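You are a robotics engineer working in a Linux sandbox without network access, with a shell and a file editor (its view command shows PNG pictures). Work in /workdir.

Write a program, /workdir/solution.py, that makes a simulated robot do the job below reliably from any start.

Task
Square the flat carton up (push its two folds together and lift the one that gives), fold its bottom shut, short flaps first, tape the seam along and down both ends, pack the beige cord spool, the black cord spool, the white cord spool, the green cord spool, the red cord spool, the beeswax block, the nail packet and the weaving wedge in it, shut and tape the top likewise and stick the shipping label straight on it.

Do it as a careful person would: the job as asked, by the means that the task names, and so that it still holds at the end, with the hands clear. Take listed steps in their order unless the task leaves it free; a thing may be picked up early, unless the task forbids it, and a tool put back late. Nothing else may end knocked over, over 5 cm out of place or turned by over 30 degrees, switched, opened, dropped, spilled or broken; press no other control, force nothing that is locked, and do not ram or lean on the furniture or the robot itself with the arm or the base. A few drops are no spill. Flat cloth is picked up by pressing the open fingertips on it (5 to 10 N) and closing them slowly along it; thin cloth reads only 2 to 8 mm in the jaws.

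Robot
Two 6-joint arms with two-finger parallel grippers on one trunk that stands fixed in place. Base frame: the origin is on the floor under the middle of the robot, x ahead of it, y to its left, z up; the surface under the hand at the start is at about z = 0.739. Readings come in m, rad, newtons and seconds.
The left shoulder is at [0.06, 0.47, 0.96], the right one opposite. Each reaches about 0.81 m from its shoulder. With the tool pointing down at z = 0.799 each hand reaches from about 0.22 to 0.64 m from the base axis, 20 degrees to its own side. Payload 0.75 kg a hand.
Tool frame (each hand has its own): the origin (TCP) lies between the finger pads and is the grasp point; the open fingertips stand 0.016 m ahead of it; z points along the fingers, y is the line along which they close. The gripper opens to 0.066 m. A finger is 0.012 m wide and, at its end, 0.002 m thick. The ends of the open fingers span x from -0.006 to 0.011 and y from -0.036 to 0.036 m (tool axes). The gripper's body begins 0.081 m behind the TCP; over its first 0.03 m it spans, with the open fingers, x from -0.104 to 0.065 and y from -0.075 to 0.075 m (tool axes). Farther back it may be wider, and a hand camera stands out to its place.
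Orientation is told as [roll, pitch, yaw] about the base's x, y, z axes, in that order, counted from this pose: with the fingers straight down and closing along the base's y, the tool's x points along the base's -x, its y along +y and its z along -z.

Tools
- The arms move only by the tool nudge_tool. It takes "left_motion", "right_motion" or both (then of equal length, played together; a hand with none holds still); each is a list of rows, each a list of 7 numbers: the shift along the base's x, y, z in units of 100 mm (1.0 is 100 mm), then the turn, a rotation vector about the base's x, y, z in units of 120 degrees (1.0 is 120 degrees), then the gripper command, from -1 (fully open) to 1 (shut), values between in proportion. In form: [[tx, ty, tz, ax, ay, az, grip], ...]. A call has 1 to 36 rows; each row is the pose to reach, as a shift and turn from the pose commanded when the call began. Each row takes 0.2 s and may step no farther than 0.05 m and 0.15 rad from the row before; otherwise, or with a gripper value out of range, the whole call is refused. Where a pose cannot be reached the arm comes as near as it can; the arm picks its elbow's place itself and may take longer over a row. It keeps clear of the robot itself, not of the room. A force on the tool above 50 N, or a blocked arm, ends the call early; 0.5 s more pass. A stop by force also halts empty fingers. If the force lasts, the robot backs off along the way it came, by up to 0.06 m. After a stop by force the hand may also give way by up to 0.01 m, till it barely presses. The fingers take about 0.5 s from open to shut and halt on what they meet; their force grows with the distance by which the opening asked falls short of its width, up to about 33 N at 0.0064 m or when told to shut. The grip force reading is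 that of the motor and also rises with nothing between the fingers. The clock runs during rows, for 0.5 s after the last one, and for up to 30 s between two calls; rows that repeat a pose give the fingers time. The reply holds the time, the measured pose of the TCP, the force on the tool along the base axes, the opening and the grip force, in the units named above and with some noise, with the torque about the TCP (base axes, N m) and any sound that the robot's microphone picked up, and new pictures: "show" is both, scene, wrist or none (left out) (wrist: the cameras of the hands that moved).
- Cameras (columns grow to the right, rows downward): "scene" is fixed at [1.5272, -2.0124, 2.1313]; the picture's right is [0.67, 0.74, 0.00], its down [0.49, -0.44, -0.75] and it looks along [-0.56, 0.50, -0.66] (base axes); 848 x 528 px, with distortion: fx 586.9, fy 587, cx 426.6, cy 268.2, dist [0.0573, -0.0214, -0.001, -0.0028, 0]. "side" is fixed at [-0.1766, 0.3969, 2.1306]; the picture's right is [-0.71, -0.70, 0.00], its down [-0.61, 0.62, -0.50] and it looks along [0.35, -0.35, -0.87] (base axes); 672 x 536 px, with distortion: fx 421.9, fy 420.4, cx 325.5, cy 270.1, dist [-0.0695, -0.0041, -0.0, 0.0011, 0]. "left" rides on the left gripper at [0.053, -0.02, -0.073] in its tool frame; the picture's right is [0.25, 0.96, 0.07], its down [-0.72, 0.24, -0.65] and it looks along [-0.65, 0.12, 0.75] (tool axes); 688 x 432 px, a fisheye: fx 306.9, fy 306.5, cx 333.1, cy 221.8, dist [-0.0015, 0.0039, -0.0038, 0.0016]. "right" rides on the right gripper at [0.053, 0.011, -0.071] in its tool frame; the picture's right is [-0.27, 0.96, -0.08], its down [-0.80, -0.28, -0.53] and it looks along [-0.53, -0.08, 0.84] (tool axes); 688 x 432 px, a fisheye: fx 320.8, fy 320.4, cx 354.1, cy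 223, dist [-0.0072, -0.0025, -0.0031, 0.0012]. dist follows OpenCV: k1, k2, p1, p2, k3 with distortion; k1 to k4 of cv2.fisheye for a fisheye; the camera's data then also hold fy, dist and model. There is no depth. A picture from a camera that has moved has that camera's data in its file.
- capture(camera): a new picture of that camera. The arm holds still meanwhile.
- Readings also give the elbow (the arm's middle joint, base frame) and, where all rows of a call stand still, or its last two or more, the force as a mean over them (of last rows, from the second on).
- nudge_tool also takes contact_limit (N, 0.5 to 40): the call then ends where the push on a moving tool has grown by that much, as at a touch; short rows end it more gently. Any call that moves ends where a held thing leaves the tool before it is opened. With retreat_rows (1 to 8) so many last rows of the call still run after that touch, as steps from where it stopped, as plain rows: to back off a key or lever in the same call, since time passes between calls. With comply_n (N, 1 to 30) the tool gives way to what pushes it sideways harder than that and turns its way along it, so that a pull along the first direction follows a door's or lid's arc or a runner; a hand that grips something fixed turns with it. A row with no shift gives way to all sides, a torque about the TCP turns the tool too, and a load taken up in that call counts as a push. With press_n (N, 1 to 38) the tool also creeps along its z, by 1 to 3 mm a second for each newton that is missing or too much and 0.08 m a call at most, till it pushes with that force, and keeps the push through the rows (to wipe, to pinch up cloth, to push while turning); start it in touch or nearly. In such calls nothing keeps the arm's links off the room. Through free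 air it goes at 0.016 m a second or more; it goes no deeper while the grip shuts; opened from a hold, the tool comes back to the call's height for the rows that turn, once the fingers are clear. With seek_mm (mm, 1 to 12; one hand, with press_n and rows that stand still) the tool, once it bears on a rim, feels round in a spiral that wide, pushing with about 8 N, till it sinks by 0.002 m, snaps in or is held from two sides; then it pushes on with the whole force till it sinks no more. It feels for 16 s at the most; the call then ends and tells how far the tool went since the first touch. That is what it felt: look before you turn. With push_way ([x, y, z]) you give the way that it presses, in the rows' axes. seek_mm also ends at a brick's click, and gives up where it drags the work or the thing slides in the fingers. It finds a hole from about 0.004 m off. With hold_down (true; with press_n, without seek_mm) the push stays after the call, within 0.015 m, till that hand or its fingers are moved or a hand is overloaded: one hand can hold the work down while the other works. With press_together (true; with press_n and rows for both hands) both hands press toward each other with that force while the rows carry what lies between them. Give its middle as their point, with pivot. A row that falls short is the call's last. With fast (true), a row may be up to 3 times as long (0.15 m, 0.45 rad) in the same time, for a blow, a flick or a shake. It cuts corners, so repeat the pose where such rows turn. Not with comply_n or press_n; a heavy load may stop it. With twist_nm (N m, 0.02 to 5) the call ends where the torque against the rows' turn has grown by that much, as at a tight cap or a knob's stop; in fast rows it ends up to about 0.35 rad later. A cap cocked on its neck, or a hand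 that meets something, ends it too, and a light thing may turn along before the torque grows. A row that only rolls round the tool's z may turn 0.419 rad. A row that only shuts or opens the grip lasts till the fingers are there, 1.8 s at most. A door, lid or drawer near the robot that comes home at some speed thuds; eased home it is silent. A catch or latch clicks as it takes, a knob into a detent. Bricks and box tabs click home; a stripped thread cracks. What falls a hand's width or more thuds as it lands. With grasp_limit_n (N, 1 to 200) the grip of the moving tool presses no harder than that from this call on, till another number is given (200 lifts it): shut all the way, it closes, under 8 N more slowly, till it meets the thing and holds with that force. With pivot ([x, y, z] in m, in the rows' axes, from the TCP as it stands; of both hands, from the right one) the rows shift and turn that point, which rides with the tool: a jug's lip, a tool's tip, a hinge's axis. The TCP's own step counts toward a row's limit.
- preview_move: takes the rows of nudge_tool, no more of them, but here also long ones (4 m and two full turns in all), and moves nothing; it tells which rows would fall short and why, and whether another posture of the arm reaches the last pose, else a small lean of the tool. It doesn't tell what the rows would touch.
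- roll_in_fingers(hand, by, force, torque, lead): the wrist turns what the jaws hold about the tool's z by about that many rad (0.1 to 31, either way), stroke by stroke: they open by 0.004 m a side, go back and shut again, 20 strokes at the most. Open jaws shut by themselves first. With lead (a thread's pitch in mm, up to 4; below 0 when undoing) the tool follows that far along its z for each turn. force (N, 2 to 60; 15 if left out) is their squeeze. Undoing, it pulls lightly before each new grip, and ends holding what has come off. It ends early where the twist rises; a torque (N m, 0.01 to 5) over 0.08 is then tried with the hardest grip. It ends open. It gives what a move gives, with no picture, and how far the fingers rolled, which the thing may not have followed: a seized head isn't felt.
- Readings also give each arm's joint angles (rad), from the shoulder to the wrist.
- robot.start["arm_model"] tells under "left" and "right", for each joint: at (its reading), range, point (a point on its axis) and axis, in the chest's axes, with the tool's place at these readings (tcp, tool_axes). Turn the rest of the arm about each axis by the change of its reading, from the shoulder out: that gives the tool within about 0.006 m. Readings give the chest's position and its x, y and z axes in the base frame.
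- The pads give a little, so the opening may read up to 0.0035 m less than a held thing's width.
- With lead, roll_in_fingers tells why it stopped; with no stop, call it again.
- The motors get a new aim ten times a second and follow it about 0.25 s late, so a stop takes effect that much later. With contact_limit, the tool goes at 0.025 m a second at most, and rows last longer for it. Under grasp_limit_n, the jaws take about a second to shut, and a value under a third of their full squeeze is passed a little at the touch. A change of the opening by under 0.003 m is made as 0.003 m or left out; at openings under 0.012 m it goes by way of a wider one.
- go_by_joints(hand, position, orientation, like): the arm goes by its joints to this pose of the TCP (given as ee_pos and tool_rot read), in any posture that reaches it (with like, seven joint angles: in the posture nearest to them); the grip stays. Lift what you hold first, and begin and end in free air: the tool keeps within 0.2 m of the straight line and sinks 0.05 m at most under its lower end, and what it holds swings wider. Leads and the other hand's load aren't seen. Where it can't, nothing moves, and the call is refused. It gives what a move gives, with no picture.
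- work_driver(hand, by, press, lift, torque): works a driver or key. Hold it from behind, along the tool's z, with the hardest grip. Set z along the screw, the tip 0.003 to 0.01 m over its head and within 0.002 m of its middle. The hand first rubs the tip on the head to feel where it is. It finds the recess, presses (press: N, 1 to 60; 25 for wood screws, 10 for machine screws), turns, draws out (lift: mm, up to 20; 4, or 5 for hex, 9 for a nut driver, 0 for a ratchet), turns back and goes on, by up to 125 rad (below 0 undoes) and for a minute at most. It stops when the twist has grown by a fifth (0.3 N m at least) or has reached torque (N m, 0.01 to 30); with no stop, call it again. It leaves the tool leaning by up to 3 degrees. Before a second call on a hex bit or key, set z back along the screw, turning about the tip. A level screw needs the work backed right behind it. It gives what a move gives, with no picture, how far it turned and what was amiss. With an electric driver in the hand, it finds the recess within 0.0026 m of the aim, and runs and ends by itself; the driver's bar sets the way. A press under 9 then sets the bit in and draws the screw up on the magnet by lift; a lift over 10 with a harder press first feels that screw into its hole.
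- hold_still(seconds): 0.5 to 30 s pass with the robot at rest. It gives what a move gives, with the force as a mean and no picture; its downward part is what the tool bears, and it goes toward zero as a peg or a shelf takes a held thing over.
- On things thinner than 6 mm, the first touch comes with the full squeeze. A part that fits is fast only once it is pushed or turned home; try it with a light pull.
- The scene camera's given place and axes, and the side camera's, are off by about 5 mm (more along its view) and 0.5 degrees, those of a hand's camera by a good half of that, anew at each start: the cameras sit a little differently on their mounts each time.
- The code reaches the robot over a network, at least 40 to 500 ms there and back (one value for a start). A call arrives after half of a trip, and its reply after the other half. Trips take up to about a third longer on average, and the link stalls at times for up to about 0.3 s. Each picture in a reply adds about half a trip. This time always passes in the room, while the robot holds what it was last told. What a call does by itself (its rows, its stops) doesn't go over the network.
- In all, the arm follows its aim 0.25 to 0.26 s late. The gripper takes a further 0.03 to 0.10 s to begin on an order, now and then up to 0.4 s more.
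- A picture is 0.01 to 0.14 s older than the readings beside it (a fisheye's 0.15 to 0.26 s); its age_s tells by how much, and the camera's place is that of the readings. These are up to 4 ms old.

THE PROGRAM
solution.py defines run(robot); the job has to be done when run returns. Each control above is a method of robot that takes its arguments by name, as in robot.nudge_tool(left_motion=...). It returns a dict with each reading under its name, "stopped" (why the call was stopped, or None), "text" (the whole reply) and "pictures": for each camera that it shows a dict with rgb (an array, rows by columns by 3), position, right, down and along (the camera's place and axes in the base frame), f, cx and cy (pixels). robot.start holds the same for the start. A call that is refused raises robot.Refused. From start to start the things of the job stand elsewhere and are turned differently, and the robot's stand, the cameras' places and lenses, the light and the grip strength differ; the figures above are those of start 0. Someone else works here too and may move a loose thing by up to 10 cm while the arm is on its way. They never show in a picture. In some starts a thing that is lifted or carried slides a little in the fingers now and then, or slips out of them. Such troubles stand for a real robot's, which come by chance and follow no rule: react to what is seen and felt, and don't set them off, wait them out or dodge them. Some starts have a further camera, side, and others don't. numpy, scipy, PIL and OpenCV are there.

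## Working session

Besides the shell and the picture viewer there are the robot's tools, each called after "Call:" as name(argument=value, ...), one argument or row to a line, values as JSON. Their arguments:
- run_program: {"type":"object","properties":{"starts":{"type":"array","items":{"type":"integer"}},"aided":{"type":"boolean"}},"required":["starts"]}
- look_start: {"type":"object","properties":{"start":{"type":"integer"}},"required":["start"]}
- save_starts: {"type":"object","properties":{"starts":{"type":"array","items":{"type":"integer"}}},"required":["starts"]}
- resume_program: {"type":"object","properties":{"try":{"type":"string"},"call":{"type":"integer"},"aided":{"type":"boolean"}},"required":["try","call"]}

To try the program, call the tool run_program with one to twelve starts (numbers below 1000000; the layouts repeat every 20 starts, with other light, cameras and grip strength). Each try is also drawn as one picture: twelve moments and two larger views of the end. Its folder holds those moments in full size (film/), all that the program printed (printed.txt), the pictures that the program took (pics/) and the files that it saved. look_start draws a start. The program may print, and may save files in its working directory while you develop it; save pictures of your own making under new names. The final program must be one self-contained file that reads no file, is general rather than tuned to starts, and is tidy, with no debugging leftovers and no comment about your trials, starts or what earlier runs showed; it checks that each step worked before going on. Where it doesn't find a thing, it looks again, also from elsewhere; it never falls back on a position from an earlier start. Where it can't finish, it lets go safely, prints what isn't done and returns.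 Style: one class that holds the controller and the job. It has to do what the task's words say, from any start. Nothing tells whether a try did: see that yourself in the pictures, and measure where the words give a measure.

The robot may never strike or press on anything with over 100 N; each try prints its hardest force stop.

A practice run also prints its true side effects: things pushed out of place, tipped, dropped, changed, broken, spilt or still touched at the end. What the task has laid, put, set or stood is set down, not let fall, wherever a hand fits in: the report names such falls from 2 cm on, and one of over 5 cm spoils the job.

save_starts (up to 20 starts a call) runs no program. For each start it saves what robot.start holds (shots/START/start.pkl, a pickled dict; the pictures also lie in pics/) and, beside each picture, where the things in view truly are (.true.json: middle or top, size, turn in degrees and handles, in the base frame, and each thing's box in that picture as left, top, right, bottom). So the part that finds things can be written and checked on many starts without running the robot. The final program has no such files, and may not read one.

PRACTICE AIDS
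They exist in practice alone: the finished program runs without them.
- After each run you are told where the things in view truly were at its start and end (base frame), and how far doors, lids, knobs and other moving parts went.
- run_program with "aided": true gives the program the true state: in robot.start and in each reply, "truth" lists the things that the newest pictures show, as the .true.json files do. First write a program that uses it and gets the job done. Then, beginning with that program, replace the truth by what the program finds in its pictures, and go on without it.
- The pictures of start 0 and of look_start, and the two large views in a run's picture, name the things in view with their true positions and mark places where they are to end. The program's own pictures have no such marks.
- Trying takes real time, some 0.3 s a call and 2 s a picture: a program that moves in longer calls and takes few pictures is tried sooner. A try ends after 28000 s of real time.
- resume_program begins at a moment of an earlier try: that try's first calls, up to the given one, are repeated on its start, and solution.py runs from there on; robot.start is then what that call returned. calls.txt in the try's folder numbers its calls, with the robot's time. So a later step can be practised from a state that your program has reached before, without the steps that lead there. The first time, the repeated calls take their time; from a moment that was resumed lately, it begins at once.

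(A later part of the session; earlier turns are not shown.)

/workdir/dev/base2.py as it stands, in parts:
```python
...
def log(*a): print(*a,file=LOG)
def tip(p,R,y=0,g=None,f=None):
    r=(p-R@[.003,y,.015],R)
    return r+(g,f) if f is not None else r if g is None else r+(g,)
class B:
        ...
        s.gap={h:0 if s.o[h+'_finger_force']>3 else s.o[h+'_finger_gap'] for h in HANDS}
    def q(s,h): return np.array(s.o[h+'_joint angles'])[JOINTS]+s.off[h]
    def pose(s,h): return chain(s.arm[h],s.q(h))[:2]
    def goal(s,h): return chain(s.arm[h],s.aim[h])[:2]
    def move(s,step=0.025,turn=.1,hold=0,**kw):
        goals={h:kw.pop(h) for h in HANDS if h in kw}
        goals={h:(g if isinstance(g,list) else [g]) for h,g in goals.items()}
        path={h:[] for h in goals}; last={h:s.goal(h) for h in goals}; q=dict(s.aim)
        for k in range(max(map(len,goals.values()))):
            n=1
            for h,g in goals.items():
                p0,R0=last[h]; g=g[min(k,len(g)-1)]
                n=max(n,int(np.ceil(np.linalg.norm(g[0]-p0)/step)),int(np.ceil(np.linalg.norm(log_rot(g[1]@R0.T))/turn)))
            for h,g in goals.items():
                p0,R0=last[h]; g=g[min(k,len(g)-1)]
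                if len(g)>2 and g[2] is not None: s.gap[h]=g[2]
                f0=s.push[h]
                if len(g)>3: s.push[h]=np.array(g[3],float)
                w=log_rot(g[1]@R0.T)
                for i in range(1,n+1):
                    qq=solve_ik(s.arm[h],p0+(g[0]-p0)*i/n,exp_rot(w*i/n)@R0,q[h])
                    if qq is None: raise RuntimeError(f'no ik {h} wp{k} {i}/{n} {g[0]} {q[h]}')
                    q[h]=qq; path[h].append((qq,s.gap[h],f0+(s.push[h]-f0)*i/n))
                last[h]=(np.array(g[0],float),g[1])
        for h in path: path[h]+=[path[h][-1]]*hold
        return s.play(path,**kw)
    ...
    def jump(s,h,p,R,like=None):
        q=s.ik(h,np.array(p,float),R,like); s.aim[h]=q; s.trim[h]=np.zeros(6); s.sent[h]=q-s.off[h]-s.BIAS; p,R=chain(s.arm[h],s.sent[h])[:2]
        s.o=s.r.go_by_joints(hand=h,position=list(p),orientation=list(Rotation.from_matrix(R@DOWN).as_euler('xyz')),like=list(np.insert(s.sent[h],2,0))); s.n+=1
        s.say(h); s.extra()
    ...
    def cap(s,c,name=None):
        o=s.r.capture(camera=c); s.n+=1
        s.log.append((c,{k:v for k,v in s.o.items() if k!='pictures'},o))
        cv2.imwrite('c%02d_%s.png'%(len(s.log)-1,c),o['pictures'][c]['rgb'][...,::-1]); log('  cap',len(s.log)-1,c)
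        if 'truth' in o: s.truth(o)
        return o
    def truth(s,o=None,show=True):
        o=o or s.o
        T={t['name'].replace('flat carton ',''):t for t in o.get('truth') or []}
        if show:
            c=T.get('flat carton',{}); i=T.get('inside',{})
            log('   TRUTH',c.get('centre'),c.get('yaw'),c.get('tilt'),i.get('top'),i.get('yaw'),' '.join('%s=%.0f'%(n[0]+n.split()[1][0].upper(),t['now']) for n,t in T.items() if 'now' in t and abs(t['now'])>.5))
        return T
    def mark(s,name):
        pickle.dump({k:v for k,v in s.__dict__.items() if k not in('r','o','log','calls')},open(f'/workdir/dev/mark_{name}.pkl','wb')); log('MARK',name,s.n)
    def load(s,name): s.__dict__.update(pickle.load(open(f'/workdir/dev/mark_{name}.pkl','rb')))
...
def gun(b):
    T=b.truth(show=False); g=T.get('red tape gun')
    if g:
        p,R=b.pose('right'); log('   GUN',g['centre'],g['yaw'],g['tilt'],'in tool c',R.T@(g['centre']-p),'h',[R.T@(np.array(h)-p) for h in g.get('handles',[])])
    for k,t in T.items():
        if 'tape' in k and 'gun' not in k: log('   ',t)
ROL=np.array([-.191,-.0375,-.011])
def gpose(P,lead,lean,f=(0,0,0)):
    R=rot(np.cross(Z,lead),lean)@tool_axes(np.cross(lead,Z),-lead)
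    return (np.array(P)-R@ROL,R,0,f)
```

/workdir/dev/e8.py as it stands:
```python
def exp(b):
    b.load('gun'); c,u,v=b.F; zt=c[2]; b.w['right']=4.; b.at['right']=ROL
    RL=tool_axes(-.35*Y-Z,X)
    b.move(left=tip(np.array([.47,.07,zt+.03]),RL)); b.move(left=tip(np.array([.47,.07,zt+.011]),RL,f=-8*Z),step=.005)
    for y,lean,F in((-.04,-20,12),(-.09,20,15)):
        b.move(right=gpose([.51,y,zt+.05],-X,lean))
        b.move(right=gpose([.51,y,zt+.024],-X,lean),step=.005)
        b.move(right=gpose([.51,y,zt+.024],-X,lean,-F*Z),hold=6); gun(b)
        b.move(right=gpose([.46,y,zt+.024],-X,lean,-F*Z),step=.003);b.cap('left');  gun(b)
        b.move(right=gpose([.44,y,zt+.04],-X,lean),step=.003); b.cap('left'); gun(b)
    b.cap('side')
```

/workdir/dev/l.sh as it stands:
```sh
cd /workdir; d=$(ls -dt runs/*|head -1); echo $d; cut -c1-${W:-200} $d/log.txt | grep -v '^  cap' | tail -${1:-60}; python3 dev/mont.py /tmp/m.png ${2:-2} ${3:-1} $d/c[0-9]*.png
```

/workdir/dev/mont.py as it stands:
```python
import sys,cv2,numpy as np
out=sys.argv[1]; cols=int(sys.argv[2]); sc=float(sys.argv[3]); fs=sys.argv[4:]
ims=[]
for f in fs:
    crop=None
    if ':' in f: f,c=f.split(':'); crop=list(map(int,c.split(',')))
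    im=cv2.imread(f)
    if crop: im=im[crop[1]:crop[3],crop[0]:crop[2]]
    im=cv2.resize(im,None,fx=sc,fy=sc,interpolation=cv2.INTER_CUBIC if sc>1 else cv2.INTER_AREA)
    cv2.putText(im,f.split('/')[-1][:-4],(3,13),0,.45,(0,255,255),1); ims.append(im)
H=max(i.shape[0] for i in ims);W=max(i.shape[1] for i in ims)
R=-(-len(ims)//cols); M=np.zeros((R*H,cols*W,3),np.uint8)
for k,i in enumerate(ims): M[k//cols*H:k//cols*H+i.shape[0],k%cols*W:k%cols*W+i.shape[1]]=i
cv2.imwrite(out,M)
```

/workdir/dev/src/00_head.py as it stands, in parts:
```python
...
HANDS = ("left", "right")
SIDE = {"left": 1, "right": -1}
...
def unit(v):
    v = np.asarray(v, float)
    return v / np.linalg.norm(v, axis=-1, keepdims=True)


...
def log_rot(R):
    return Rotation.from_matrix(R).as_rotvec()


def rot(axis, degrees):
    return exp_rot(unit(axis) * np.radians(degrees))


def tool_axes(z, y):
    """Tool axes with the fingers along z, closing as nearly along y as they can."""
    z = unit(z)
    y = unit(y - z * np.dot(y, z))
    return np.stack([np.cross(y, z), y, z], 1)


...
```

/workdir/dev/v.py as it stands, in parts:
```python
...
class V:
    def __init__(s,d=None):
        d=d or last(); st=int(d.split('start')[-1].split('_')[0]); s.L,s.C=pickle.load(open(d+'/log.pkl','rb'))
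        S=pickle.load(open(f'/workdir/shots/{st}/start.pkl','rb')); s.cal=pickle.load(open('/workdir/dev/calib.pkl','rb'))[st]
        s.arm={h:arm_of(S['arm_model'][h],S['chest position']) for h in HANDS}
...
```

```bash
cd /workdir && rm runs/011*/c04*; sh dev/l.sh | grep -v TRUTH
```

```text
runs/011_start0
#16 l t39 [0.468 0.072 0.783] e [-2  0 -2] [-0.2  0.3  0.1] F [-7  5  1] gap66 q [ 0.7  0.8  1.2 -2.8 -0.9  2.1]
#17 l t41 [0.471 0.07  0.769] e [ 1 -2  4] [-0.5 -0.   0. ] F [-7  6 20] gap66 q [ 0.7  0.9  1.2 -2.8 -0.9  2. ]
Traceback (most recent call last):
  File "solution.py", line 189, in run
    try: exp(b)
         ~~~^^^
  File "solution.py", line 208, in exp
    b.move(right=gpose([.51,y,zt+.05],-X,lean))
    ~~~~~~^^^^^^^^^^^^^^^^^^^^^^^^^^^^^^^^^^^^^
  File "solution.py", line 116, in move
    if qq is None: raise RuntimeError(f'no ik {h} wp{k} {i}/{n} {g[0]} {q[h]}')
                   ^^^^^^^^^^^^^^^^^^^^^^^^^^^^^^^^^^^^^^^^^^^^^^^^^^^^^^^^^^^^
RuntimeError: no ik right wp0 8/8 [ 0.611 -0.029  0.956] [0.427 1.047 0.829 1.714 1.132 1.54 ]
rm: cannot remove 'runs/011*/c04*': No such file or directory
[ WARN:0@0.008] global loadsave.cpp:275 findDecoder imread_('runs/011_start0/c[0-9]*.png'): can't open/read file: check file path/integrity
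Traceback (most recent call last):
  File "/workdir/dev/mont.py", line 9, in <module>
    im=cv2.resize(im,None,fx=sc,fy=sc,interpolation=cv2.INTER_CUBIC if sc>1 else cv2.INTER_AREA)
cv2.error: OpenCV(4.12.0) /io/opencv/modules/imgproc/src/resize.cpp:4208: error: (-215:Assertion failed) !ssize.empty() in function 'resize'
```

View /tmp/m.png

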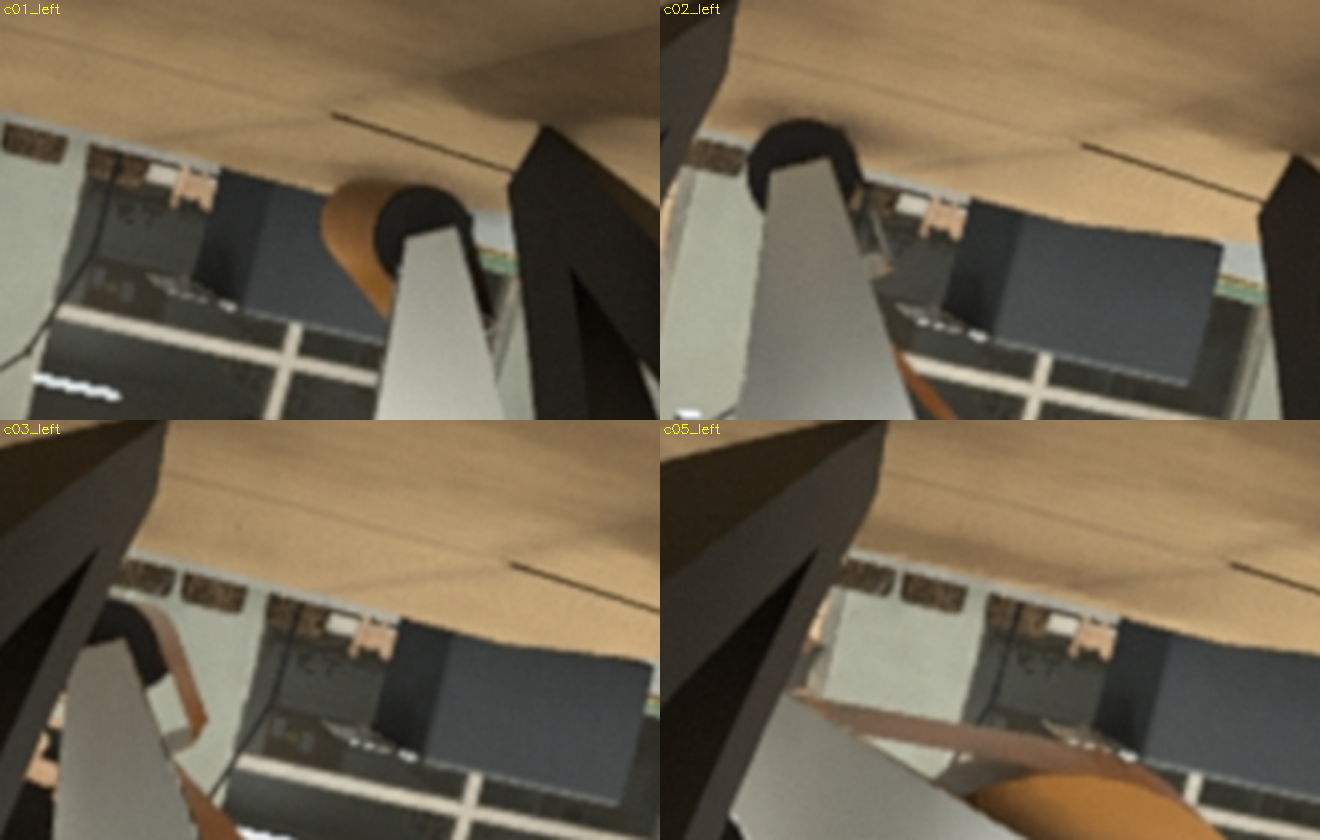

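```bash
cd /workdir && cat > dev/dry.py <<'E'
import sys,os,pickle
st=sys.argv[1] if len(sys.argv)>1 else '0'
os.makedirs(f'/tmp/dry_start{st}',exist_ok=True); os.chdir(f'/tmp/dry_start{st}')
G={}; exec(open('/workdir/solution.py').read(),G); np=G['np']
class R:
    start=pickle.load(open(f'/workdir/shots/{st}/start.pkl','rb'))
    def o(s,**k):
        o=dict(s.start); o['text']=''; o['stopped']=None; o['truth']=[]
        for h in('left','right'): o[h+'_joint angles']=np.insert(b.aim[h]-b.off[h],2,0)
        return o
    nudge_tool=go_by_joints=hold_still=o
b=G['B'](R()); b.cap=lambda *a:None; b.mark=lambda *a:None; b.dry=True
try: G['exp'](b); print('dry ok',b.n)
except Exception as e:
    import traceback; print('DRY FAIL',[f.lineno for f in traceback.extract_tb(e.__traceback__)][1:3],repr(e)[:300])
E
cat > dev/mk.sh <<'E'
cd /workdir; cat dev/src/00_head.py dev/base2.py dev/$1.py > solution.py; python3 dev/dry.py $2
E
sed -i 's/^cd \/workdir; d=/cd \/workdir; rm -f \/tmp\/m.png; d=/' dev/l.sh
sed -i 's/\.51,y/.47,y/g; s/\.46,y/.42,y/; s/\.44,y/.40,y/; s/\[.47,.07/[.43,.07/g; /cap(.side/d' dev/e8.py; sh dev/mk.sh e8
```

```text
dry ok 27
```

Call:
resume_program(
  try="009_start0",
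  call=15,
  aided=true,
)

```text
start 0: the program ran to its end; ended at 72 s after 16 calls; force stops 0; side effects: mo carton left is still touched; mo gun is still touched; picture: runs/012_start0/film.png
truly, at the start (base frame, m): flat carton middle [0.435, 0.1, 0.741], turned -93.0 degrees; beige cord spool middle [0.423, 0.411, 0.761], turned -72.0 degrees; flat carton inside top [0.39, 0.102, 0.828], turned -93.0 degrees; black cord spool middle [0.318, 0.325, 0.761], turned -52.0 degrees; white cord spool middle [0.34, 0.416, 0.761], turned 34.0 degrees; green cord spool middle [0.618, 0.433, 0.761], turned 58.0 degrees; red cord spool middle [0.554, 0.403, 0.761], turned 98.0 degrees; beeswax block middle [0.501, 0.32, 0.751], turned -81.0 degrees; nail packet middle [0.411, 0.338, 0.755], turned -13.0 degrees; weaving wedge middle [0.619, 0.325, 0.749], turned -83.0 degrees; shipping label middle [0.565, -0.292, 0.814], turned -93.0 degrees; flat carton back bottom flap middle [0.332, -0.065, 0.751], turned to 0.0 degrees (shut 90.0, open 0.0); flat carton front bottom flap middle [0.341, 0.105, 0.741], turned to 0.0 degrees (shut 90.0, open 0.0); flat carton left bottom flap middle [0.347, 0.14, 0.748], turned to 0.0 degrees (shut 90.0, open 0.0); flat carton back wall middle [0.426, -0.07, 0.751], turned to 178.0 degrees (shut 90.0, open 0.0); flat carton left wall middle [0.436, 0.135, 0.748], turned to 2.0 degrees (shut 90.0, open 0.0)
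truly, at the end (base frame, m): beige cord spool middle [0.423, 0.411, 0.761], turned -72.0 degrees; flat carton inside top [0.392, 0.099, 0.828], turned -93.0 degrees; black cord spool middle [0.318, 0.325, 0.761], turned -52.0 degrees; white cord spool middle [0.34, 0.416, 0.761], turned 34.0 degrees; green cord spool middle [0.618, 0.433, 0.761], turned 58.0 degrees; red cord spool middle [0.554, 0.403, 0.761], turned 98.0 degrees; beeswax block middle [0.501, 0.32, 0.751], turned -81.0 degrees; nail packet middle [0.411, 0.338, 0.755], turned -13.0 degrees; weaving wedge middle [0.619, 0.325, 0.749], turned -83.0 degrees; shipping label middle [0.565, -0.292, 0.814], turned -93.0 degrees; flat carton left wall middle [0.438, 0.132, 0.748], turned to 2.0 degrees (shut 90.0, open 0.0); red tape gun middle [0.402, -0.091, 0.927], turned 0.0 degrees; flat carton front bottom flap middle [0.342, 0.102, 0.741], turned to 0.0 degrees (shut 90.0, open 0.0); flat carton front top flap middle [0.53, 0.093, 0.741], turned to 0.0 degrees (shut 90.0, open 0.0); flat carton left bottom flap middle [0.348, 0.137, 0.748], turned to 0.0 degrees (shut 90.0, open 0.0); flat carton left top flap middle [0.528, 0.128, 0.748], turned to 0.0 degrees (shut 90.0, open 0.0)
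truly, parts that move: flat carton back bottom flap turns from 90 (shut) to 0 (open) degrees: 0 at the start, 0 to 0 on the way, 0 at the end; flat carton front bottom flap turns from 90 (shut) to 0 (open) degrees: 0 at the start, 0 to 0 on the way, 0 at the end; flat carton left bottom flap turns from 90 (shut) to 0 (open) degrees: 0 at the start, 0 to 0 on the way, 0 at the end; flat carton back wall turns from 90 (shut) to 0 (open) degrees: 178 at the start, 178 to 178 on the way, 178 at the end; flat carton left wall turns from 90 (shut) to 0 (open) degrees: 2 at the start, 2 to 2 on the way, 2 at the end; flat carton left top flap turns from 90 (shut) to 0 (open) degrees: 0 at the start, 0 to 0 on the way, 0 at the end; flat carton front top flap turns from 90 (shut) to 0 (open) degrees: 0 at the start, 0 to 0 on the way, 0 at the end
```

```bash
cd /workdir && sh dev/l.sh | grep -v TRUTH
```

```text
runs/012_start0
#16 l t39 [0.428 0.071 0.783] e [-2 -1 -1] [ 0.   0.2 -0.2] F [-6  4  1] gap66 q [ 0.7  0.8  1.4 -2.8 -0.8  2.1]
#17 l t41 [0.431 0.07  0.77 ] e [ 1 -2  5] [-0.5 -0.3 -0.1] F [-5  6 21] gap66 q [ 0.7  0.8  1.4 -2.8 -0.7  2.1]
#18 r t44 [ 0.572 -0.031  0.954] e [ 1 -2 -1] [-0.1 -0.3 -0.2] F [-10  -4  -2] gap20 q [0.4 1.  0.9 1.7 1.2 1.5]
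#19 r t46 [ 0.572 -0.03   0.934] e [ 1 -1  4] [ 0.4 -0.9  0.1] F [-1  0 -2] gap20 q [0.4 1.1 0.9 1.8 1.2 1.4]
#20 r t48 [ 0.572 -0.031  0.922] e [ 1 -2 -7] [-0.7  2.3  0.3] F [-3 -2  8] gap20 q [0.4 1.1 0.9 1.7 1.2 1.5]
   GUN [0.568, -0.038, 0.872] -179.0 90 in tool c [-0.048  0.016 -0.006] h [array([ 0.047,  0.002, -0.006])]
#21 r t53 [ 0.52  -0.032  0.915] e [  0  -3 -15] [-1.2  4.1 -0.1] F [8 4 1] gap21 q [0.5 0.9 1.3 1.8 1.2 1.3]
   GUN [0.512, -0.041, 0.864] -179.0 90 in tool c [-0.05   0.013 -0.008] h [array([ 0.045,  0.003, -0.008])]
#23 r t56 [ 0.5   -0.028  0.936] e [ -1   1 -10] [-0.7  0.1  0. ] F [ 9  4 -9] gap20 q [0.5 0.8 1.4 1.9 1.2 1.2]
   GUN [0.498, -0.037, 0.884] 179.0 91 in tool c [-0.049  0.016 -0.008] h [array([ 0.044,  0.002, -0.011])]
#25 r t59 [ 0.44  -0.078  0.976] e [ 0  1 -5] [-0.3  1.4 -0. ] F [ 7  4 -9] gap20 q [0.5 0.6 1.8 1.9 1.2 0.4]
#26 r t61 [ 0.441 -0.079  0.957] e [1 0 2] [-0.   0.6 -0.1] F [ 0  0 -2] gap20 q [0.5 0.6 1.8 1.9 1.3 0.4]
#27 r t63 [ 0.436 -0.075  0.955] e [-3  4 -1] [0.1 0.2 0.6] F [-1  2 16] gap20 q [0.5 0.6 1.8 1.9 1.3 0.4]
   GUN [0.469, -0.085, 0.915] 2.0 90 in tool c [-0.048  0.017 -0.01 ] h [array([ 0.046,  0.001, -0.011])]
#28 r t68 [ 0.391 -0.081  0.953] e [ 1 -2 -2] [-0.4 -1.8 -0.2] F [5 2 5] gap20 q [0.5 0.5 2.  2.  1.3 0.2]
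   GUN [0.425, -0.092, 0.915] 1.0 90 in tool c [-0.048  0.017 -0.011] h [array([ 0.046,  0.001, -0.013])]
#30 r t71 [ 0.371 -0.079  0.968] e [ 1  0 -4] [-0.5  1.1 -0.5] F [ 5  3 -9] gap20 q [0.6 0.4 2.1 2.  1.2 0.2]
   GUN [0.402, -0.091, 0.927] 0.0 90 in tool c [-0.049  0.016 -0.011] h [array([ 0.044,  0.001, -0.013])]
```

View /tmp/m.png

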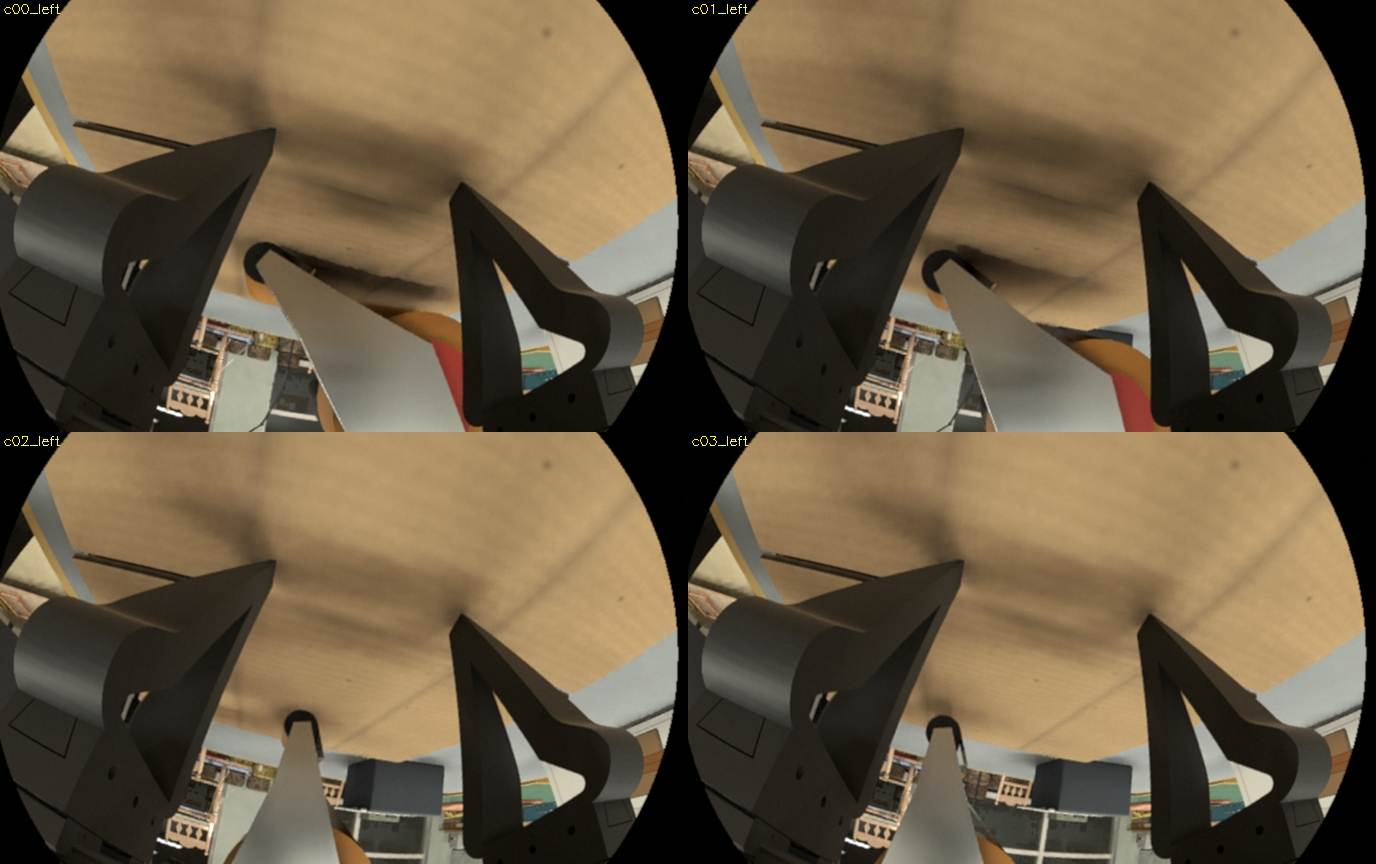

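```bash
cd /workdir && cat > dev/e8.py <<'E'
def exp(b):
    b.load('gun'); c,u,v=b.F; zt=c[2]; b.w['right']=4.; b.at['right']=ROL
    RL=tool_axes(-.35*Y-Z,X)
    b.move(left=tip(np.array([.43,.24,zt+.1]),RL))
    for lean,F in((0,10),):
        y=.135
        b.move(right=gpose([.44,y,zt+.05],-X,lean))
        b.move(right=gpose([.44,y,zt+.022],-X,lean),step=.005)
        b.move(right=gpose([.44,y,zt+.022],-X,lean,-F*Z),hold=6); gun(b)
        b.move(right=gpose([.40,y,zt+.022],-X,lean,-F*Z),step=.003);b.cap('left');  gun(b)
        b.move(right=gpose([.37,y,zt+.04],-X,lean),step=.003); b.cap('left'); gun(b)
E
sh dev/mk.sh e8
```

```text
dry ok 21
```

Call:
resume_program(
  try="009_start0",
  call=15,
  aided=true,
)

```text
start 0: the program ran to its end; ended at 55 s after 8 calls; force stops 0; side effects: mo gun is still touched; picture: runs/013_start0/film.png
truly, at the start (base frame, m): flat carton middle [0.435, 0.1, 0.741], turned -93.0 degrees; beige cord spool middle [0.423, 0.411, 0.761], turned -72.0 degrees; flat carton inside top [0.39, 0.102, 0.828], turned -93.0 degrees; black cord spool middle [0.318, 0.325, 0.761], turned -52.0 degrees; white cord spool middle [0.34, 0.416, 0.761], turned 34.0 degrees; green cord spool middle [0.618, 0.433, 0.761], turned 58.0 degrees; red cord spool middle [0.554, 0.403, 0.761], turned 98.0 degrees; beeswax block middle [0.501, 0.32, 0.751], turned -81.0 degrees; nail packet middle [0.411, 0.338, 0.755], turned -13.0 degrees; weaving wedge middle [0.619, 0.325, 0.749], turned -83.0 degrees; shipping label middle [0.565, -0.292, 0.814], turned -93.0 degrees; flat carton back bottom flap middle [0.332, -0.065, 0.751], turned to 0.0 degrees (shut 90.0, open 0.0); flat carton front bottom flap middle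 [0.341, 0.105, 0.741], turned to 0.0 degrees (shut 90.0, open 0.0); flat carton left bottom flap middle [0.347, 0.14, 0.748], turned to 0.0 degrees (shut 90.0, open 0.0); flat carton back wall middle [0.426, -0.07, 0.751], turned to 178.0 degrees (shut 90.0, open 0.0); flat carton left wall middle [0.436, 0.135, 0.748], turned to 2.0 degrees (shut 90.0, open 0.0)
truly, at the end (base frame, m): flat carton middle [0.435, 0.1, 0.741], turned -93.0 degrees; beige cord spool middle [0.423, 0.411, 0.761], turned -72.0 degrees; flat carton inside top [0.39, 0.102, 0.828], turned -93.0 degrees; black cord spool middle [0.318, 0.325, 0.761], turned -52.0 degrees; white cord spool middle [0.34, 0.416, 0.761], turned 34.0 degrees; green cord spool middle [0.618, 0.433, 0.761], turned 58.0 degrees; red cord spool middle [0.554, 0.403, 0.761], turned 98.0 degrees; beeswax block middle [0.501, 0.32, 0.751], turned -81.0 degrees; nail packet middle [0.411, 0.338, 0.755], turned -13.0 degrees; weaving wedge middle [0.619, 0.325, 0.749], turned -83.0 degrees; shipping label middle [0.565, -0.292, 0.814], turned -93.0 degrees; red tape gun middle [0.423, 0.135, 0.9], turned -173.0 degrees; flat carton left wall middle [0.436, 0.135, 0.748], turned to 2.0 degrees (shut 90.0, open 0.0); flat carton left bottom flap middle [0.346, 0.14, 0.747], turned to 0.3 degrees (shut 90.0, open 0.0); flat carton left top flap middle [0.526, 0.13, 0.748], turned to 0.0 degrees (shut 90.0, open 0.0); flat carton front bottom flap middle [0.341, 0.105, 0.741], turned to 0.0 degrees (shut 90.0, open 0.0)
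truly, parts that move: flat carton back bottom flap turns from 90 (shut) to 0 (open) degrees: 0 at the start, 0 to 0 on the way, 0 at the end; flat carton front bottom flap turns from 90 (shut) to 0 (open) degrees: 0 at the start, 0 to 0 on the way, 0 at the end; flat carton left bottom flap turns from 90 (shut) to 0 (open) degrees: 0 at the start, 0 to 0.3 on the way, 0.3 at the end; flat carton back wall turns from 90 (shut) to 0 (open) degrees: 178 at the start, 178 to 178 on the way, 178 at the end; flat carton left wall turns from 90 (shut) to 0 (open) degrees: 2 at the start, 2 to 2 on the way, 2 at the end; flat carton left top flap turns from 90 (shut) to 0 (open) degrees: 0 at the start, 0 to 0 on the way, 0 at the end; flat carton front top flap turns from 90 (shut) to 0 (open) degrees: 0 at the start, 0 to 0 on the way, 0 at the end
```

```bash
cd /workdir && sh dev/l.sh | grep -v TRUTH
```

```text
runs/013_start0
#16 l t39 [0.431 0.242 0.854] e [1 0 0] [-0.2 -0.  -0. ] F [ 0 -1 -5] gap66 q [ 0.4  0.4  1.8 -2.7 -0.8  1.7]
#17 r t42 [0.476 0.147 0.978] e [-2  1 -2] [-0.4  0.4 -0. ] F [-7 -9 -2] gap20 q [0.8 1.1 0.7 1.8 0.8 1.3]
#18 r t45 [0.475 0.147 0.953] e [-2  1  1] [0.1 0.2 0.1] F [-2 -1 -2] gap20 q [0.8 1.2 0.7 1.8 0.8 1.2]
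#19 r t47 [0.478 0.148 0.95 ] e [ 0  2 -2] [0.3 1.6 0.3] F [-2 -2 10] gap20 q [0.8 1.2 0.6 1.8 0.8 1.3]
   GUN [0.492, 0.14, 0.9] 159.0 91 in tool c [-0.049  0.016 -0.008] h [array([ 0.046,  0.001, -0.01 ])]
#20 r t51 [0.442 0.144 0.948] e [ 4 -2 -4] [-0.3  1.4 -0.2] F [6 7 5] gap20 q [0.8 1.  1.  2.  0.8 1. ]
   GUN [0.456, 0.134, 0.901] 164.0 91 in tool c [-0.046  0.015 -0.009] h [array([ 0.047,  0.   , -0.011])]
#22 r t54 [0.409 0.146 0.948] e [  2   0 -22] [-1.3  2.  -0.4] F [ 11  13 -11] gap20 q [0.9 0.9 1.1 2.1 0.8 0.9]
   GUN [0.423, 0.135, 0.9] -173.0 90 in tool c [-0.048  0.016 -0.01 ] h [array([ 0.047,  0.   , -0.012])]
```

View /tmp/m.png

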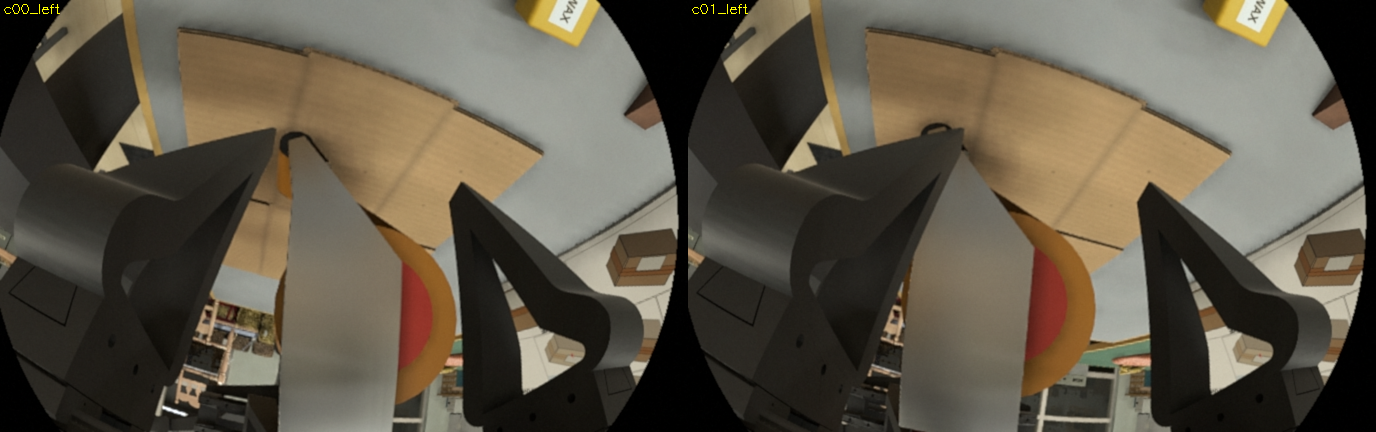

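```bash
cd /workdir
cat > dev/e9.py <<'E'
def exp(b):
    c,u,v=b.F; A=c+.12*v; C=c-.29*v; zt=c[2]
    RL=tool_axes(-Z-.47*v,v); RR=tool_axes(-Z+.28*v,v)
    b.jump('left',*tip(A+.02*v+.06*Z,RL)); b.jump('right',*tip(C-.02*v+.06*Z,RR))
    b.move(left=tip(A+.01*v+.003*Z,RL,g=0),right=tip(C-.012*v+.005*Z,RR,g=0),step=.01)
    b.move(left=tip(A+.002*v+.001*Z,RL,f=-3*Z),right=tip(C-.003*v+.005*Z,RR),step=.003)
    b.move(left=tip(A+.002*v+.001*Z,RL,f=-20*v-2*Z),right=tip(C-.003*v+.005*Z,RR,f=20*v),hold=3); b.truth()
    slide=c[1]
    def at(a,F):
        s=np.interp(a,[25,70],[0,slide]); d=np.interp(a,[45,70],[.008,.035])
        a=np.radians(a); P=c-(.12+s)*v+.0074*Z+.17*(-v*np.cos(a)+Z*np.sin(a)); e=unit(A-s*v-P)
        return tip(A+.001*Z+(.002-s)*v,RL,f=-F*(e@v)*v-(2 if F else 0)*Z),tip(P-d*Z-(.002+.1*d)*v,RR,f=F*e)
    def arc(L):
        W=[at(*x) for x in L]; b.move(left=[w[0] for w in W],right=[w[1] for w in W],step=.005); b.truth()
    arc([(6,18),(12,10)])
    arc([(20,6),(30,3),(40,2),(50,0),(60,0),(72,0)]); b.cap('side')
    c=c-slide*v; A=c+.12*v
    def side(h,tilt,yaw):
        k=SIDE[h]; return rot(Z,k*yaw)@rot(u,-k*tilt)@tool_axes(-Z,v)
    H=.125
    b.move(left=[tip(A+.02*v+.03*Z,RL),tip(A+.02*v+.09*Z,side('left',50,0)),tip(A+.015*v+H*Z,side('left',90,25),g=.055)],step=.01); b.truth()
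    b.move(right=[tip(c-.15*v+.135*Z,side('right',40,0)),tip(c-.135*v+H*Z,side('right',65,10)),tip(c-.133*v+H*Z,side('right',90,25)),tip(c-.133*v+H*Z,side('right',90,25),g=.055)],step=.01,hold=2); b.truth()
    b.move(**{h:tip(c+SIDE[h]*.124*v+H*Z,side(h,90,25)) for h in HANDS},step=.004); b.truth()
    b.move(**{h:tip(c+SIDE[h]*.124*v+H*Z,side(h,90,25),f=-SIDE[h]*8*v) for h in HANDS},hold=2); b.truth(); b.cap('side')
    b.mark('held')
    def carry(h,M,pitch,yaw,tilt,shear=0):
        k=SIDE[h]; T=rot(Z,yaw)@rot(v,pitch); W=T@rot(u,-shear)
        return tip(M+T@(k*.12*v)+W@(k*.004*v+(H-.0887)*Z),W@side(h,90,tilt),f=T@(-k*8*v)+.6*Z)
    M=c+.0887*Z; M2=np.array([.40,0,zt+.18])
    for W in([(M+.03*Z,0,0,25)],[(M2,20,0,25),(M2,45,0,25)],[(M2,70,0,30),(M2,90,0,35)]):
        b.move(**{h:[carry(h,*w) for w in W] for h in HANDS},step=.008,turn=.06); b.truth()
    b.cap('side'); b.mark('air')
    b.move(**{h:carry(h,M2,90,0,35,25) for h in HANDS},step=.008,turn=.04,hold=5); b.truth()
    b.move(**{h:carry(h,M2,90,0,35,0) for h in HANDS},step=.008,turn=.04); b.truth()
    M3=np.array([.40,0,zt+.137])
    b.move(**{h:carry(h,M3,90,0,35,0) for h in HANDS},step=.004); b.truth()
    b.move(**{h:(*b.goal(h),None,[0,0,0]) for h in HANDS}); b.move(**{h:(b.goal(h)[0]+SIDE[h]*.03*v,b.goal(h)[1]) for h in HANDS},step=.005)
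    b.cap('side'); b.mark('stand')
E
sh dev/mk.sh e9; grep '^#' /tmp/dry_start0/log.txt | sed 's/ e .* q / /' | tail -28
```

```text
dry ok 19
#5 l t0 [0.445 0.228 0.754] [ 0.4  0.6  1.8  0.7  0.7 -0.2]
#5 r t0 [ 0.423 -0.197  0.758] [0.5 0.6 1.8 0.4 0.6 0.3]
#6 l t0 [0.445 0.228 0.754] [ 0.4  0.6  1.8  0.7  0.7 -0.2]
#6 r t0 [ 0.423 -0.193  0.788] [0.6 0.5 1.8 0.4 0.7 0.3]
#7 l t0 [0.439 0.128 0.754] [0.6 0.7 1.6 0.6 0.7 0.1]
#7 r t0 [ 0.423 -0.182  0.888] [0.6 0.4 1.7 0.3 0.9 0.5]
#8 l t0 [0.434 0.15  0.864] [ 0.4  0.7  2.1  2.4  1.4 -1.4]
#9 r t0 [ 0.419 -0.147  0.864] [ 0.5  0.7  2.2  2.5  1.4 -1.4]
#10 l t0 [0.433 0.139 0.864] [ 0.5  0.7  2.1  2.4  1.3 -1.4]
#10 r t0 [ 0.419 -0.138  0.864] [ 0.5  0.7  2.2  2.6  1.4 -1.4]
#11 l t0 [0.433 0.139 0.864] [ 0.5  0.7  2.1  2.4  1.3 -1.4]
#11 r t0 [ 0.419 -0.138  0.864] [ 0.5  0.7  2.2  2.6  1.4 -1.4]
#12 l t0 [0.433 0.139 0.894] [ 0.5  0.6  2.2  2.4  1.3 -1.3]
#12 r t0 [ 0.419 -0.138  0.894] [ 0.5  0.6  2.2  2.6  1.3 -1.4]
#13 l t0 [0.43  0.137 0.947] [ 0.4  0.3  2.1  1.9  0.9 -0.1]
#13 r t0 [ 0.416 -0.14   0.947] [ 0.5  0.2  2.2  2.1  0.8 -0.2]
#14 l t0 [0.443 0.136 0.925] [0.4 0.4 1.7 1.2 1.  1.2]
#14 r t0 [ 0.429 -0.14   0.925] [0.4 0.3 1.9 1.3 0.9 1.2]
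#15 l t0 [0.433 0.15  0.925] [0.5 0.2 2.1 1.5 0.6 1.2]
#15 r t0 [ 0.434 -0.123  0.925] [0.4 0.6 1.5 1.  1.3 1.2]
#16 l t0 [0.443 0.136 0.925] [0.4 0.4 1.7 1.2 1.  1.2]
#16 r t0 [ 0.429 -0.14   0.925] [0.4 0.3 1.9 1.3 0.9 1.2]
#17 l t0 [0.443 0.136 0.882] [0.4 0.5 1.8 1.3 0.9 1.1]
#17 r t0 [ 0.429 -0.14   0.882] [0.4 0.4 1.9 1.4 0.8 1. ]
#18 l t0 [0.443 0.136 0.882] [0.4 0.5 1.8 1.3 0.9 1.1]
#18 r t0 [ 0.429 -0.14   0.882] [0.4 0.4 1.9 1.4 0.8 1. ]
#19 l t0 [0.445 0.166 0.882] [0.3 0.5 1.8 1.2 1.  1. ]
#19 r t0 [ 0.428 -0.17   0.882] [0.4 0.4 2.  1.4 0.9 1. ]
```

Call:
run_program(
  starts=[0],
  aided=true,
)

```text
start 0: the program ran to its end; ended at 9 s after 5 calls; force stops 0; side effects: mo carton back is still touched; picture: runs/014_start0/film.png
truly, at the start (base frame, m): flat carton middle [0.435, 0.1, 0.741], turned -93.0 degrees; beige cord spool middle [0.423, 0.411, 0.761], turned -72.0 degrees; flat carton inside top [0.39, 0.102, 0.828], turned -93.0 degrees; black cord spool middle [0.318, 0.325, 0.761], turned -52.0 degrees; white cord spool middle [0.34, 0.416, 0.761], turned 34.0 degrees; green cord spool middle [0.618, 0.433, 0.761], turned 58.0 degrees; red cord spool middle [0.554, 0.403, 0.761], turned 98.0 degrees; beeswax block middle [0.501, 0.32, 0.751], turned -81.0 degrees; nail packet middle [0.411, 0.338, 0.755], turned -13.0 degrees; weaving wedge middle [0.619, 0.325, 0.749], turned -83.0 degrees; shipping label middle [0.565, -0.292, 0.814], turned -93.0 degrees; flat carton back bottom flap middle [0.332, -0.065, 0.751], turned to 0.0 degrees (shut 90.0, open 0.0); flat carton front bottom flap middle [0.341, 0.105, 0.741], turned to 0.0 degrees (shut 90.0, open 0.0); flat carton left bottom flap middle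 [0.347, 0.14, 0.748], turned to 0.0 degrees (shut 90.0, open 0.0); flat carton back wall middle [0.426, -0.07, 0.751], turned to 178.0 degrees (shut 90.0, open 0.0); flat carton left wall middle [0.436, 0.135, 0.748], turned to 2.0 degrees (shut 90.0, open 0.0)
truly, at the end (base frame, m): flat carton middle [0.434, 0.1, 0.741], turned -93.0 degrees; beige cord spool middle [0.423, 0.411, 0.761], turned -72.0 degrees; flat carton inside top [0.39, 0.102, 0.828], turned -93.0 degrees; black cord spool middle [0.318, 0.325, 0.761], turned -52.0 degrees; white cord spool middle [0.34, 0.416, 0.761], turned 34.0 degrees; green cord spool middle [0.618, 0.433, 0.761], turned 58.0 degrees; red cord spool middle [0.554, 0.403, 0.761], turned 98.0 degrees; beeswax block middle [0.501, 0.32, 0.751], turned -81.0 degrees; nail packet middle [0.411, 0.338, 0.755], turned -13.0 degrees; weaving wedge middle [0.619, 0.325, 0.749], turned -83.0 degrees; shipping label middle [0.565, -0.292, 0.814], turned -93.0 degrees; flat carton right wall middle [0.424, -0.105, 0.744], turned to 2.0 degrees (shut 90.0, open 0.0); flat carton left wall middle [0.436, 0.135, 0.748], turned to 2.0 degrees (shut 90.0, open 0.0); flat carton back wall middle [0.426, -0.07, 0.751], turned to 178.0 degrees (shut 90.0, open 0.0); flat carton left top flap middle [0.526, 0.13, 0.748], turned to 0.0 degrees (shut 90.0, open 0.0); flat carton right bottom flap middle [0.334, -0.1, 0.744], turned to -0.0 degrees (shut 90.0, open 0.0)
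truly, parts that move: flat carton back bottom flap turns from 90 (shut) to 0 (open) degrees: 0 at the start, 0 to 0 on the way, 0 at the end; flat carton front bottom flap turns from 90 (shut) to 0 (open) degrees: 0 at the start, 0 to 0 on the way, 0 at the end; flat carton left bottom flap turns from 90 (shut) to 0 (open) degrees: 0 at the start, 0 to 0 on the way, 0 at the end; flat carton back wall turns from 90 (shut) to 0 (open) degrees: 178 at the start, 178 to 178 on the way, 178 at the end; flat carton left wall turns from 90 (shut) to 0 (open) degrees: 2 at the start, 2 to 2 on the way, 2 at the end; flat carton left top flap turns from 90 (shut) to 0 (open) degrees: 0 at the start, 0 to 0 on the way, 0 at the end; flat carton front top flap turns from 90 (shut) to 0 (open) degrees: 0 at the start, 0 to 0 on the way, 0 at the end; flat carton back top flap turns from 90 (shut) to 0 (open) degrees: 0 at the start, 0 to 0 on the way, 0 at the end
```

```bash
cd /workdir && cat > dev/l.sh <<'E'
cd /workdir; rm -f /tmp/m.png; d=$(ls -dt runs/*|head -1); echo $d; cut -c1-${W:-200} $d/log.txt | grep -v '^  cap' | sed 's/ q \[.*//' | uniq | tail -${1:-60}
python3 - $d ${2:-3} <<'P'
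import sys,glob,cv2,numpy as np
I=[]
for f in sorted(glob.glob(sys.argv[1]+'/c[0-9]*.png')):
    im=cv2.imread(f)
    im=cv2.resize(im[175:385,110:400] if 'side' in f else im[60:235,520:760] if 'scene' in f else im,(520,350),interpolation=cv2.INTER_CUBIC)
    cv2.putText(im,f.split('/')[-1][:-4],(3,13),0,.45,(0,255,255),1); I.append(im)
n=min(int(sys.argv[2]),len(I))
while len(I)%n: I.append(I[0]*0)
cv2.imwrite('/tmp/m.png',np.vstack([np.hstack(I[i:i+n]) for i in range(0,len(I),n)]))
P
E
sh dev/l.sh 60 2
```

```text
runs/014_start0
#1 l t2 [0.445 0.248 0.817] e [-1  2  4] [ 0.2 -0.1 -0.2] F [-4  1  2] gap66
#2 r t4 [ 0.422 -0.213  0.808] e [ 0  0 -5] [-0.2  0.4  0.3] F [ 5  3 -3] gap66
#3 l t7 [0.446 0.235 0.757] e [ 1 -1  1] [ 0.1 -0.   0.1] F [-4  2  2] gap0
#3 r t7 [ 0.424 -0.205  0.759] e [2 0 0] [ 0.  -0.3  0. ] F [-3 -3  2] gap0
#4 l t8 [0.446 0.233 0.754] e [1 5 1] [ 0.1 -0.1  0.2] F [-11  10  14] gap0
#4 r t8 [ 0.423 -0.197  0.758] e [ 1 -1  0] [-0.1 -0.1 -0.2] F [-5 -3  2] gap0
on.py", line 209, in exp
    b.move(left=tip(A+.002*v+.001*Z,RL,f=-20*v-2*Z),right=tip(C-.003*v+.005*Z,RR,f=20*v),hold=3); b.truth()
    ~~~~~~^^^^^^^^^^^^^^^^^^^^^^^^^^^^^^^^^^^^^^^^^^^^^^^^^^^^^^^^^^^^^^^^^^^^^^^^^^^^^^^^^^^^^^
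  File "solution.py", line 120, in move
    return s.play(path,**kw)
           ~~~~~~^^^^^^^^^^^
  File "solution.py", line 132, in play
    s.o=s.r.nudge_tool(**args,**kw); s.n+=1
        ~~~~~~~~~~~~~~^^^^^^^^^^^^^
           ~~~~~~~~~~~~^^
Refused: row 1 steps farther than a row can; nothing moved
Traceback (most recent call last):
  File "<stdin>", line 8, in <module>
ZeroDivisionError: integer modulo by zero
```

View /tmp/m.png

```text
The path /tmp/m.png does not exist. Please provide a valid path.
```

```bash
cd /workdir && python3 - <<'E'
s=open('dev/base2.py').read()
s=s.replace("int(np.ceil(np.linalg.norm(log_rot(g[1]@R0.T))/turn)))","int(np.ceil(np.linalg.norm(log_rot(g[1]@R0.T))/turn)),int(np.ceil(np.linalg.norm(g[3]-s.push[h])/4)) if len(g)>3 else 0)")
open('dev/base2.py','w').write(s)
E
sh dev/mk.sh e9
```

```text
dry ok 19
```

Call:
run_program(
  starts=[0],
  aided=true,
)

```text
start 0: the program ran to its end; ended at 60 s after 23 calls; force stops 0; side effects: none; picture: runs/015_start0/film.png
truly, at the start (base frame, m): flat carton middle [0.435, 0.1, 0.741], turned -93.0 degrees; beige cord spool middle [0.423, 0.411, 0.761], turned -72.0 degrees; flat carton inside top [0.39, 0.102, 0.828], turned -93.0 degrees; black cord spool middle [0.318, 0.325, 0.761], turned -52.0 degrees; white cord spool middle [0.34, 0.416, 0.761], turned 34.0 degrees; green cord spool middle [0.618, 0.433, 0.761], turned 58.0 degrees; red cord spool middle [0.554, 0.403, 0.761], turned 98.0 degrees; beeswax block middle [0.501, 0.32, 0.751], turned -81.0 degrees; nail packet middle [0.411, 0.338, 0.755], turned -13.0 degrees; weaving wedge middle [0.619, 0.325, 0.749], turned -83.0 degrees; shipping label middle [0.565, -0.292, 0.814], turned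 -93.0 degrees; flat carton back bottom flap middle [0.332, -0.065, 0.751], turned to 0.0 degrees (shut 90.0, open 0.0); flat carton front bottom flap middle [0.341, 0.105, 0.741], turned to 0.0 degrees (shut 90.0, open 0.0); flat carton left bottom flap middle [0.347, 0.14, 0.748], turned to 0.0 degrees (shut 90.0, open 0.0); flat carton back wall middle [0.426, -0.07, 0.751], turned to 178.0 degrees (shut 90.0, open 0.0); flat carton left wall middle [0.436, 0.135, 0.748], turned to 2.0 degrees (shut 90.0, open 0.0)
truly, at the end (base frame, m): flat carton middle [0.448, 0.007, 0.741], turned -83.0 degrees; beige cord spool middle [0.423, 0.411, 0.761], turned -72.0 degrees; flat carton inside top [0.404, 0.001, 0.828], turned -83.0 degrees; black cord spool middle [0.318, 0.325, 0.761], turned -52.0 degrees; white cord spool middle [0.34, 0.416, 0.761], turned 34.0 degrees; green cord spool middle [0.618, 0.433, 0.761], turned 58.0 degrees; red cord spool middle [0.554, 0.403, 0.761], turned 98.0 degrees; beeswax block middle [0.501, 0.32, 0.751], turned -81.0 degrees; nail packet middle [0.411, 0.338, 0.755], turned -13.0 degrees; weaving wedge middle [0.619, 0.325, 0.749], turned -83.0 degrees; shipping label middle [0.574, -0.327, 0.814], turned -83.0 degrees; flat carton back wall middle [0.469, -0.162, 0.751], turned to 178.0 degrees (shut 90.0, open 0.0); flat carton back bottom flap middle [0.376, -0.174, 0.75], turned to 0.3 degrees (shut 90.0, open 0.0); flat carton left wall middle [0.444, 0.041, 0.748], turned to 2.0 degrees (shut 90.0, open 0.0); flat carton back top flap middle [0.562, -0.15, 0.75], turned to 0.4 degrees (shut 90.0, open 0.0); flat carton left top flap middle [0.533, 0.053, 0.748], turned to 0.2 degrees (shut 90.0, open 0.0)
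truly, parts that move: flat carton back bottom flap turns from 90 (shut) to 0 (open) degrees: 0 at the start, 0 to 0.3 on the way, 0.3 at the end; flat carton front bottom flap turns from 90 (shut) to 0 (open) degrees: 0 at the start, 0 to 0 on the way, 0 at the end; flat carton left bottom flap turns from 90 (shut) to 0 (open) degrees: 0 at the start, 0 to 0.2 on the way, 0.2 at the end; flat carton back wall turns from 90 (shut) to 0 (open) degrees: 178 at the start, 178 to 178 on the way, 178 at the end; flat carton left wall turns from 90 (shut) to 0 (open) degrees: 2 at the start, 2 to 2 on the way, 2 at the end; flat carton left top flap turns from 90 (shut) to 0 (open) degrees: 0 at the start, 0 to 0.2 on the way, 0.2 at the end; flat carton front top flap turns from 90 (shut) to 0 (open) degrees: 0 at the start, 0 to 0 on the way, 0 at the end; flat carton back top flap turns from 90 (shut) to 0 (open) degrees: 0 at the start, 0 to 0.4 on the way, 0.4 at the end
```

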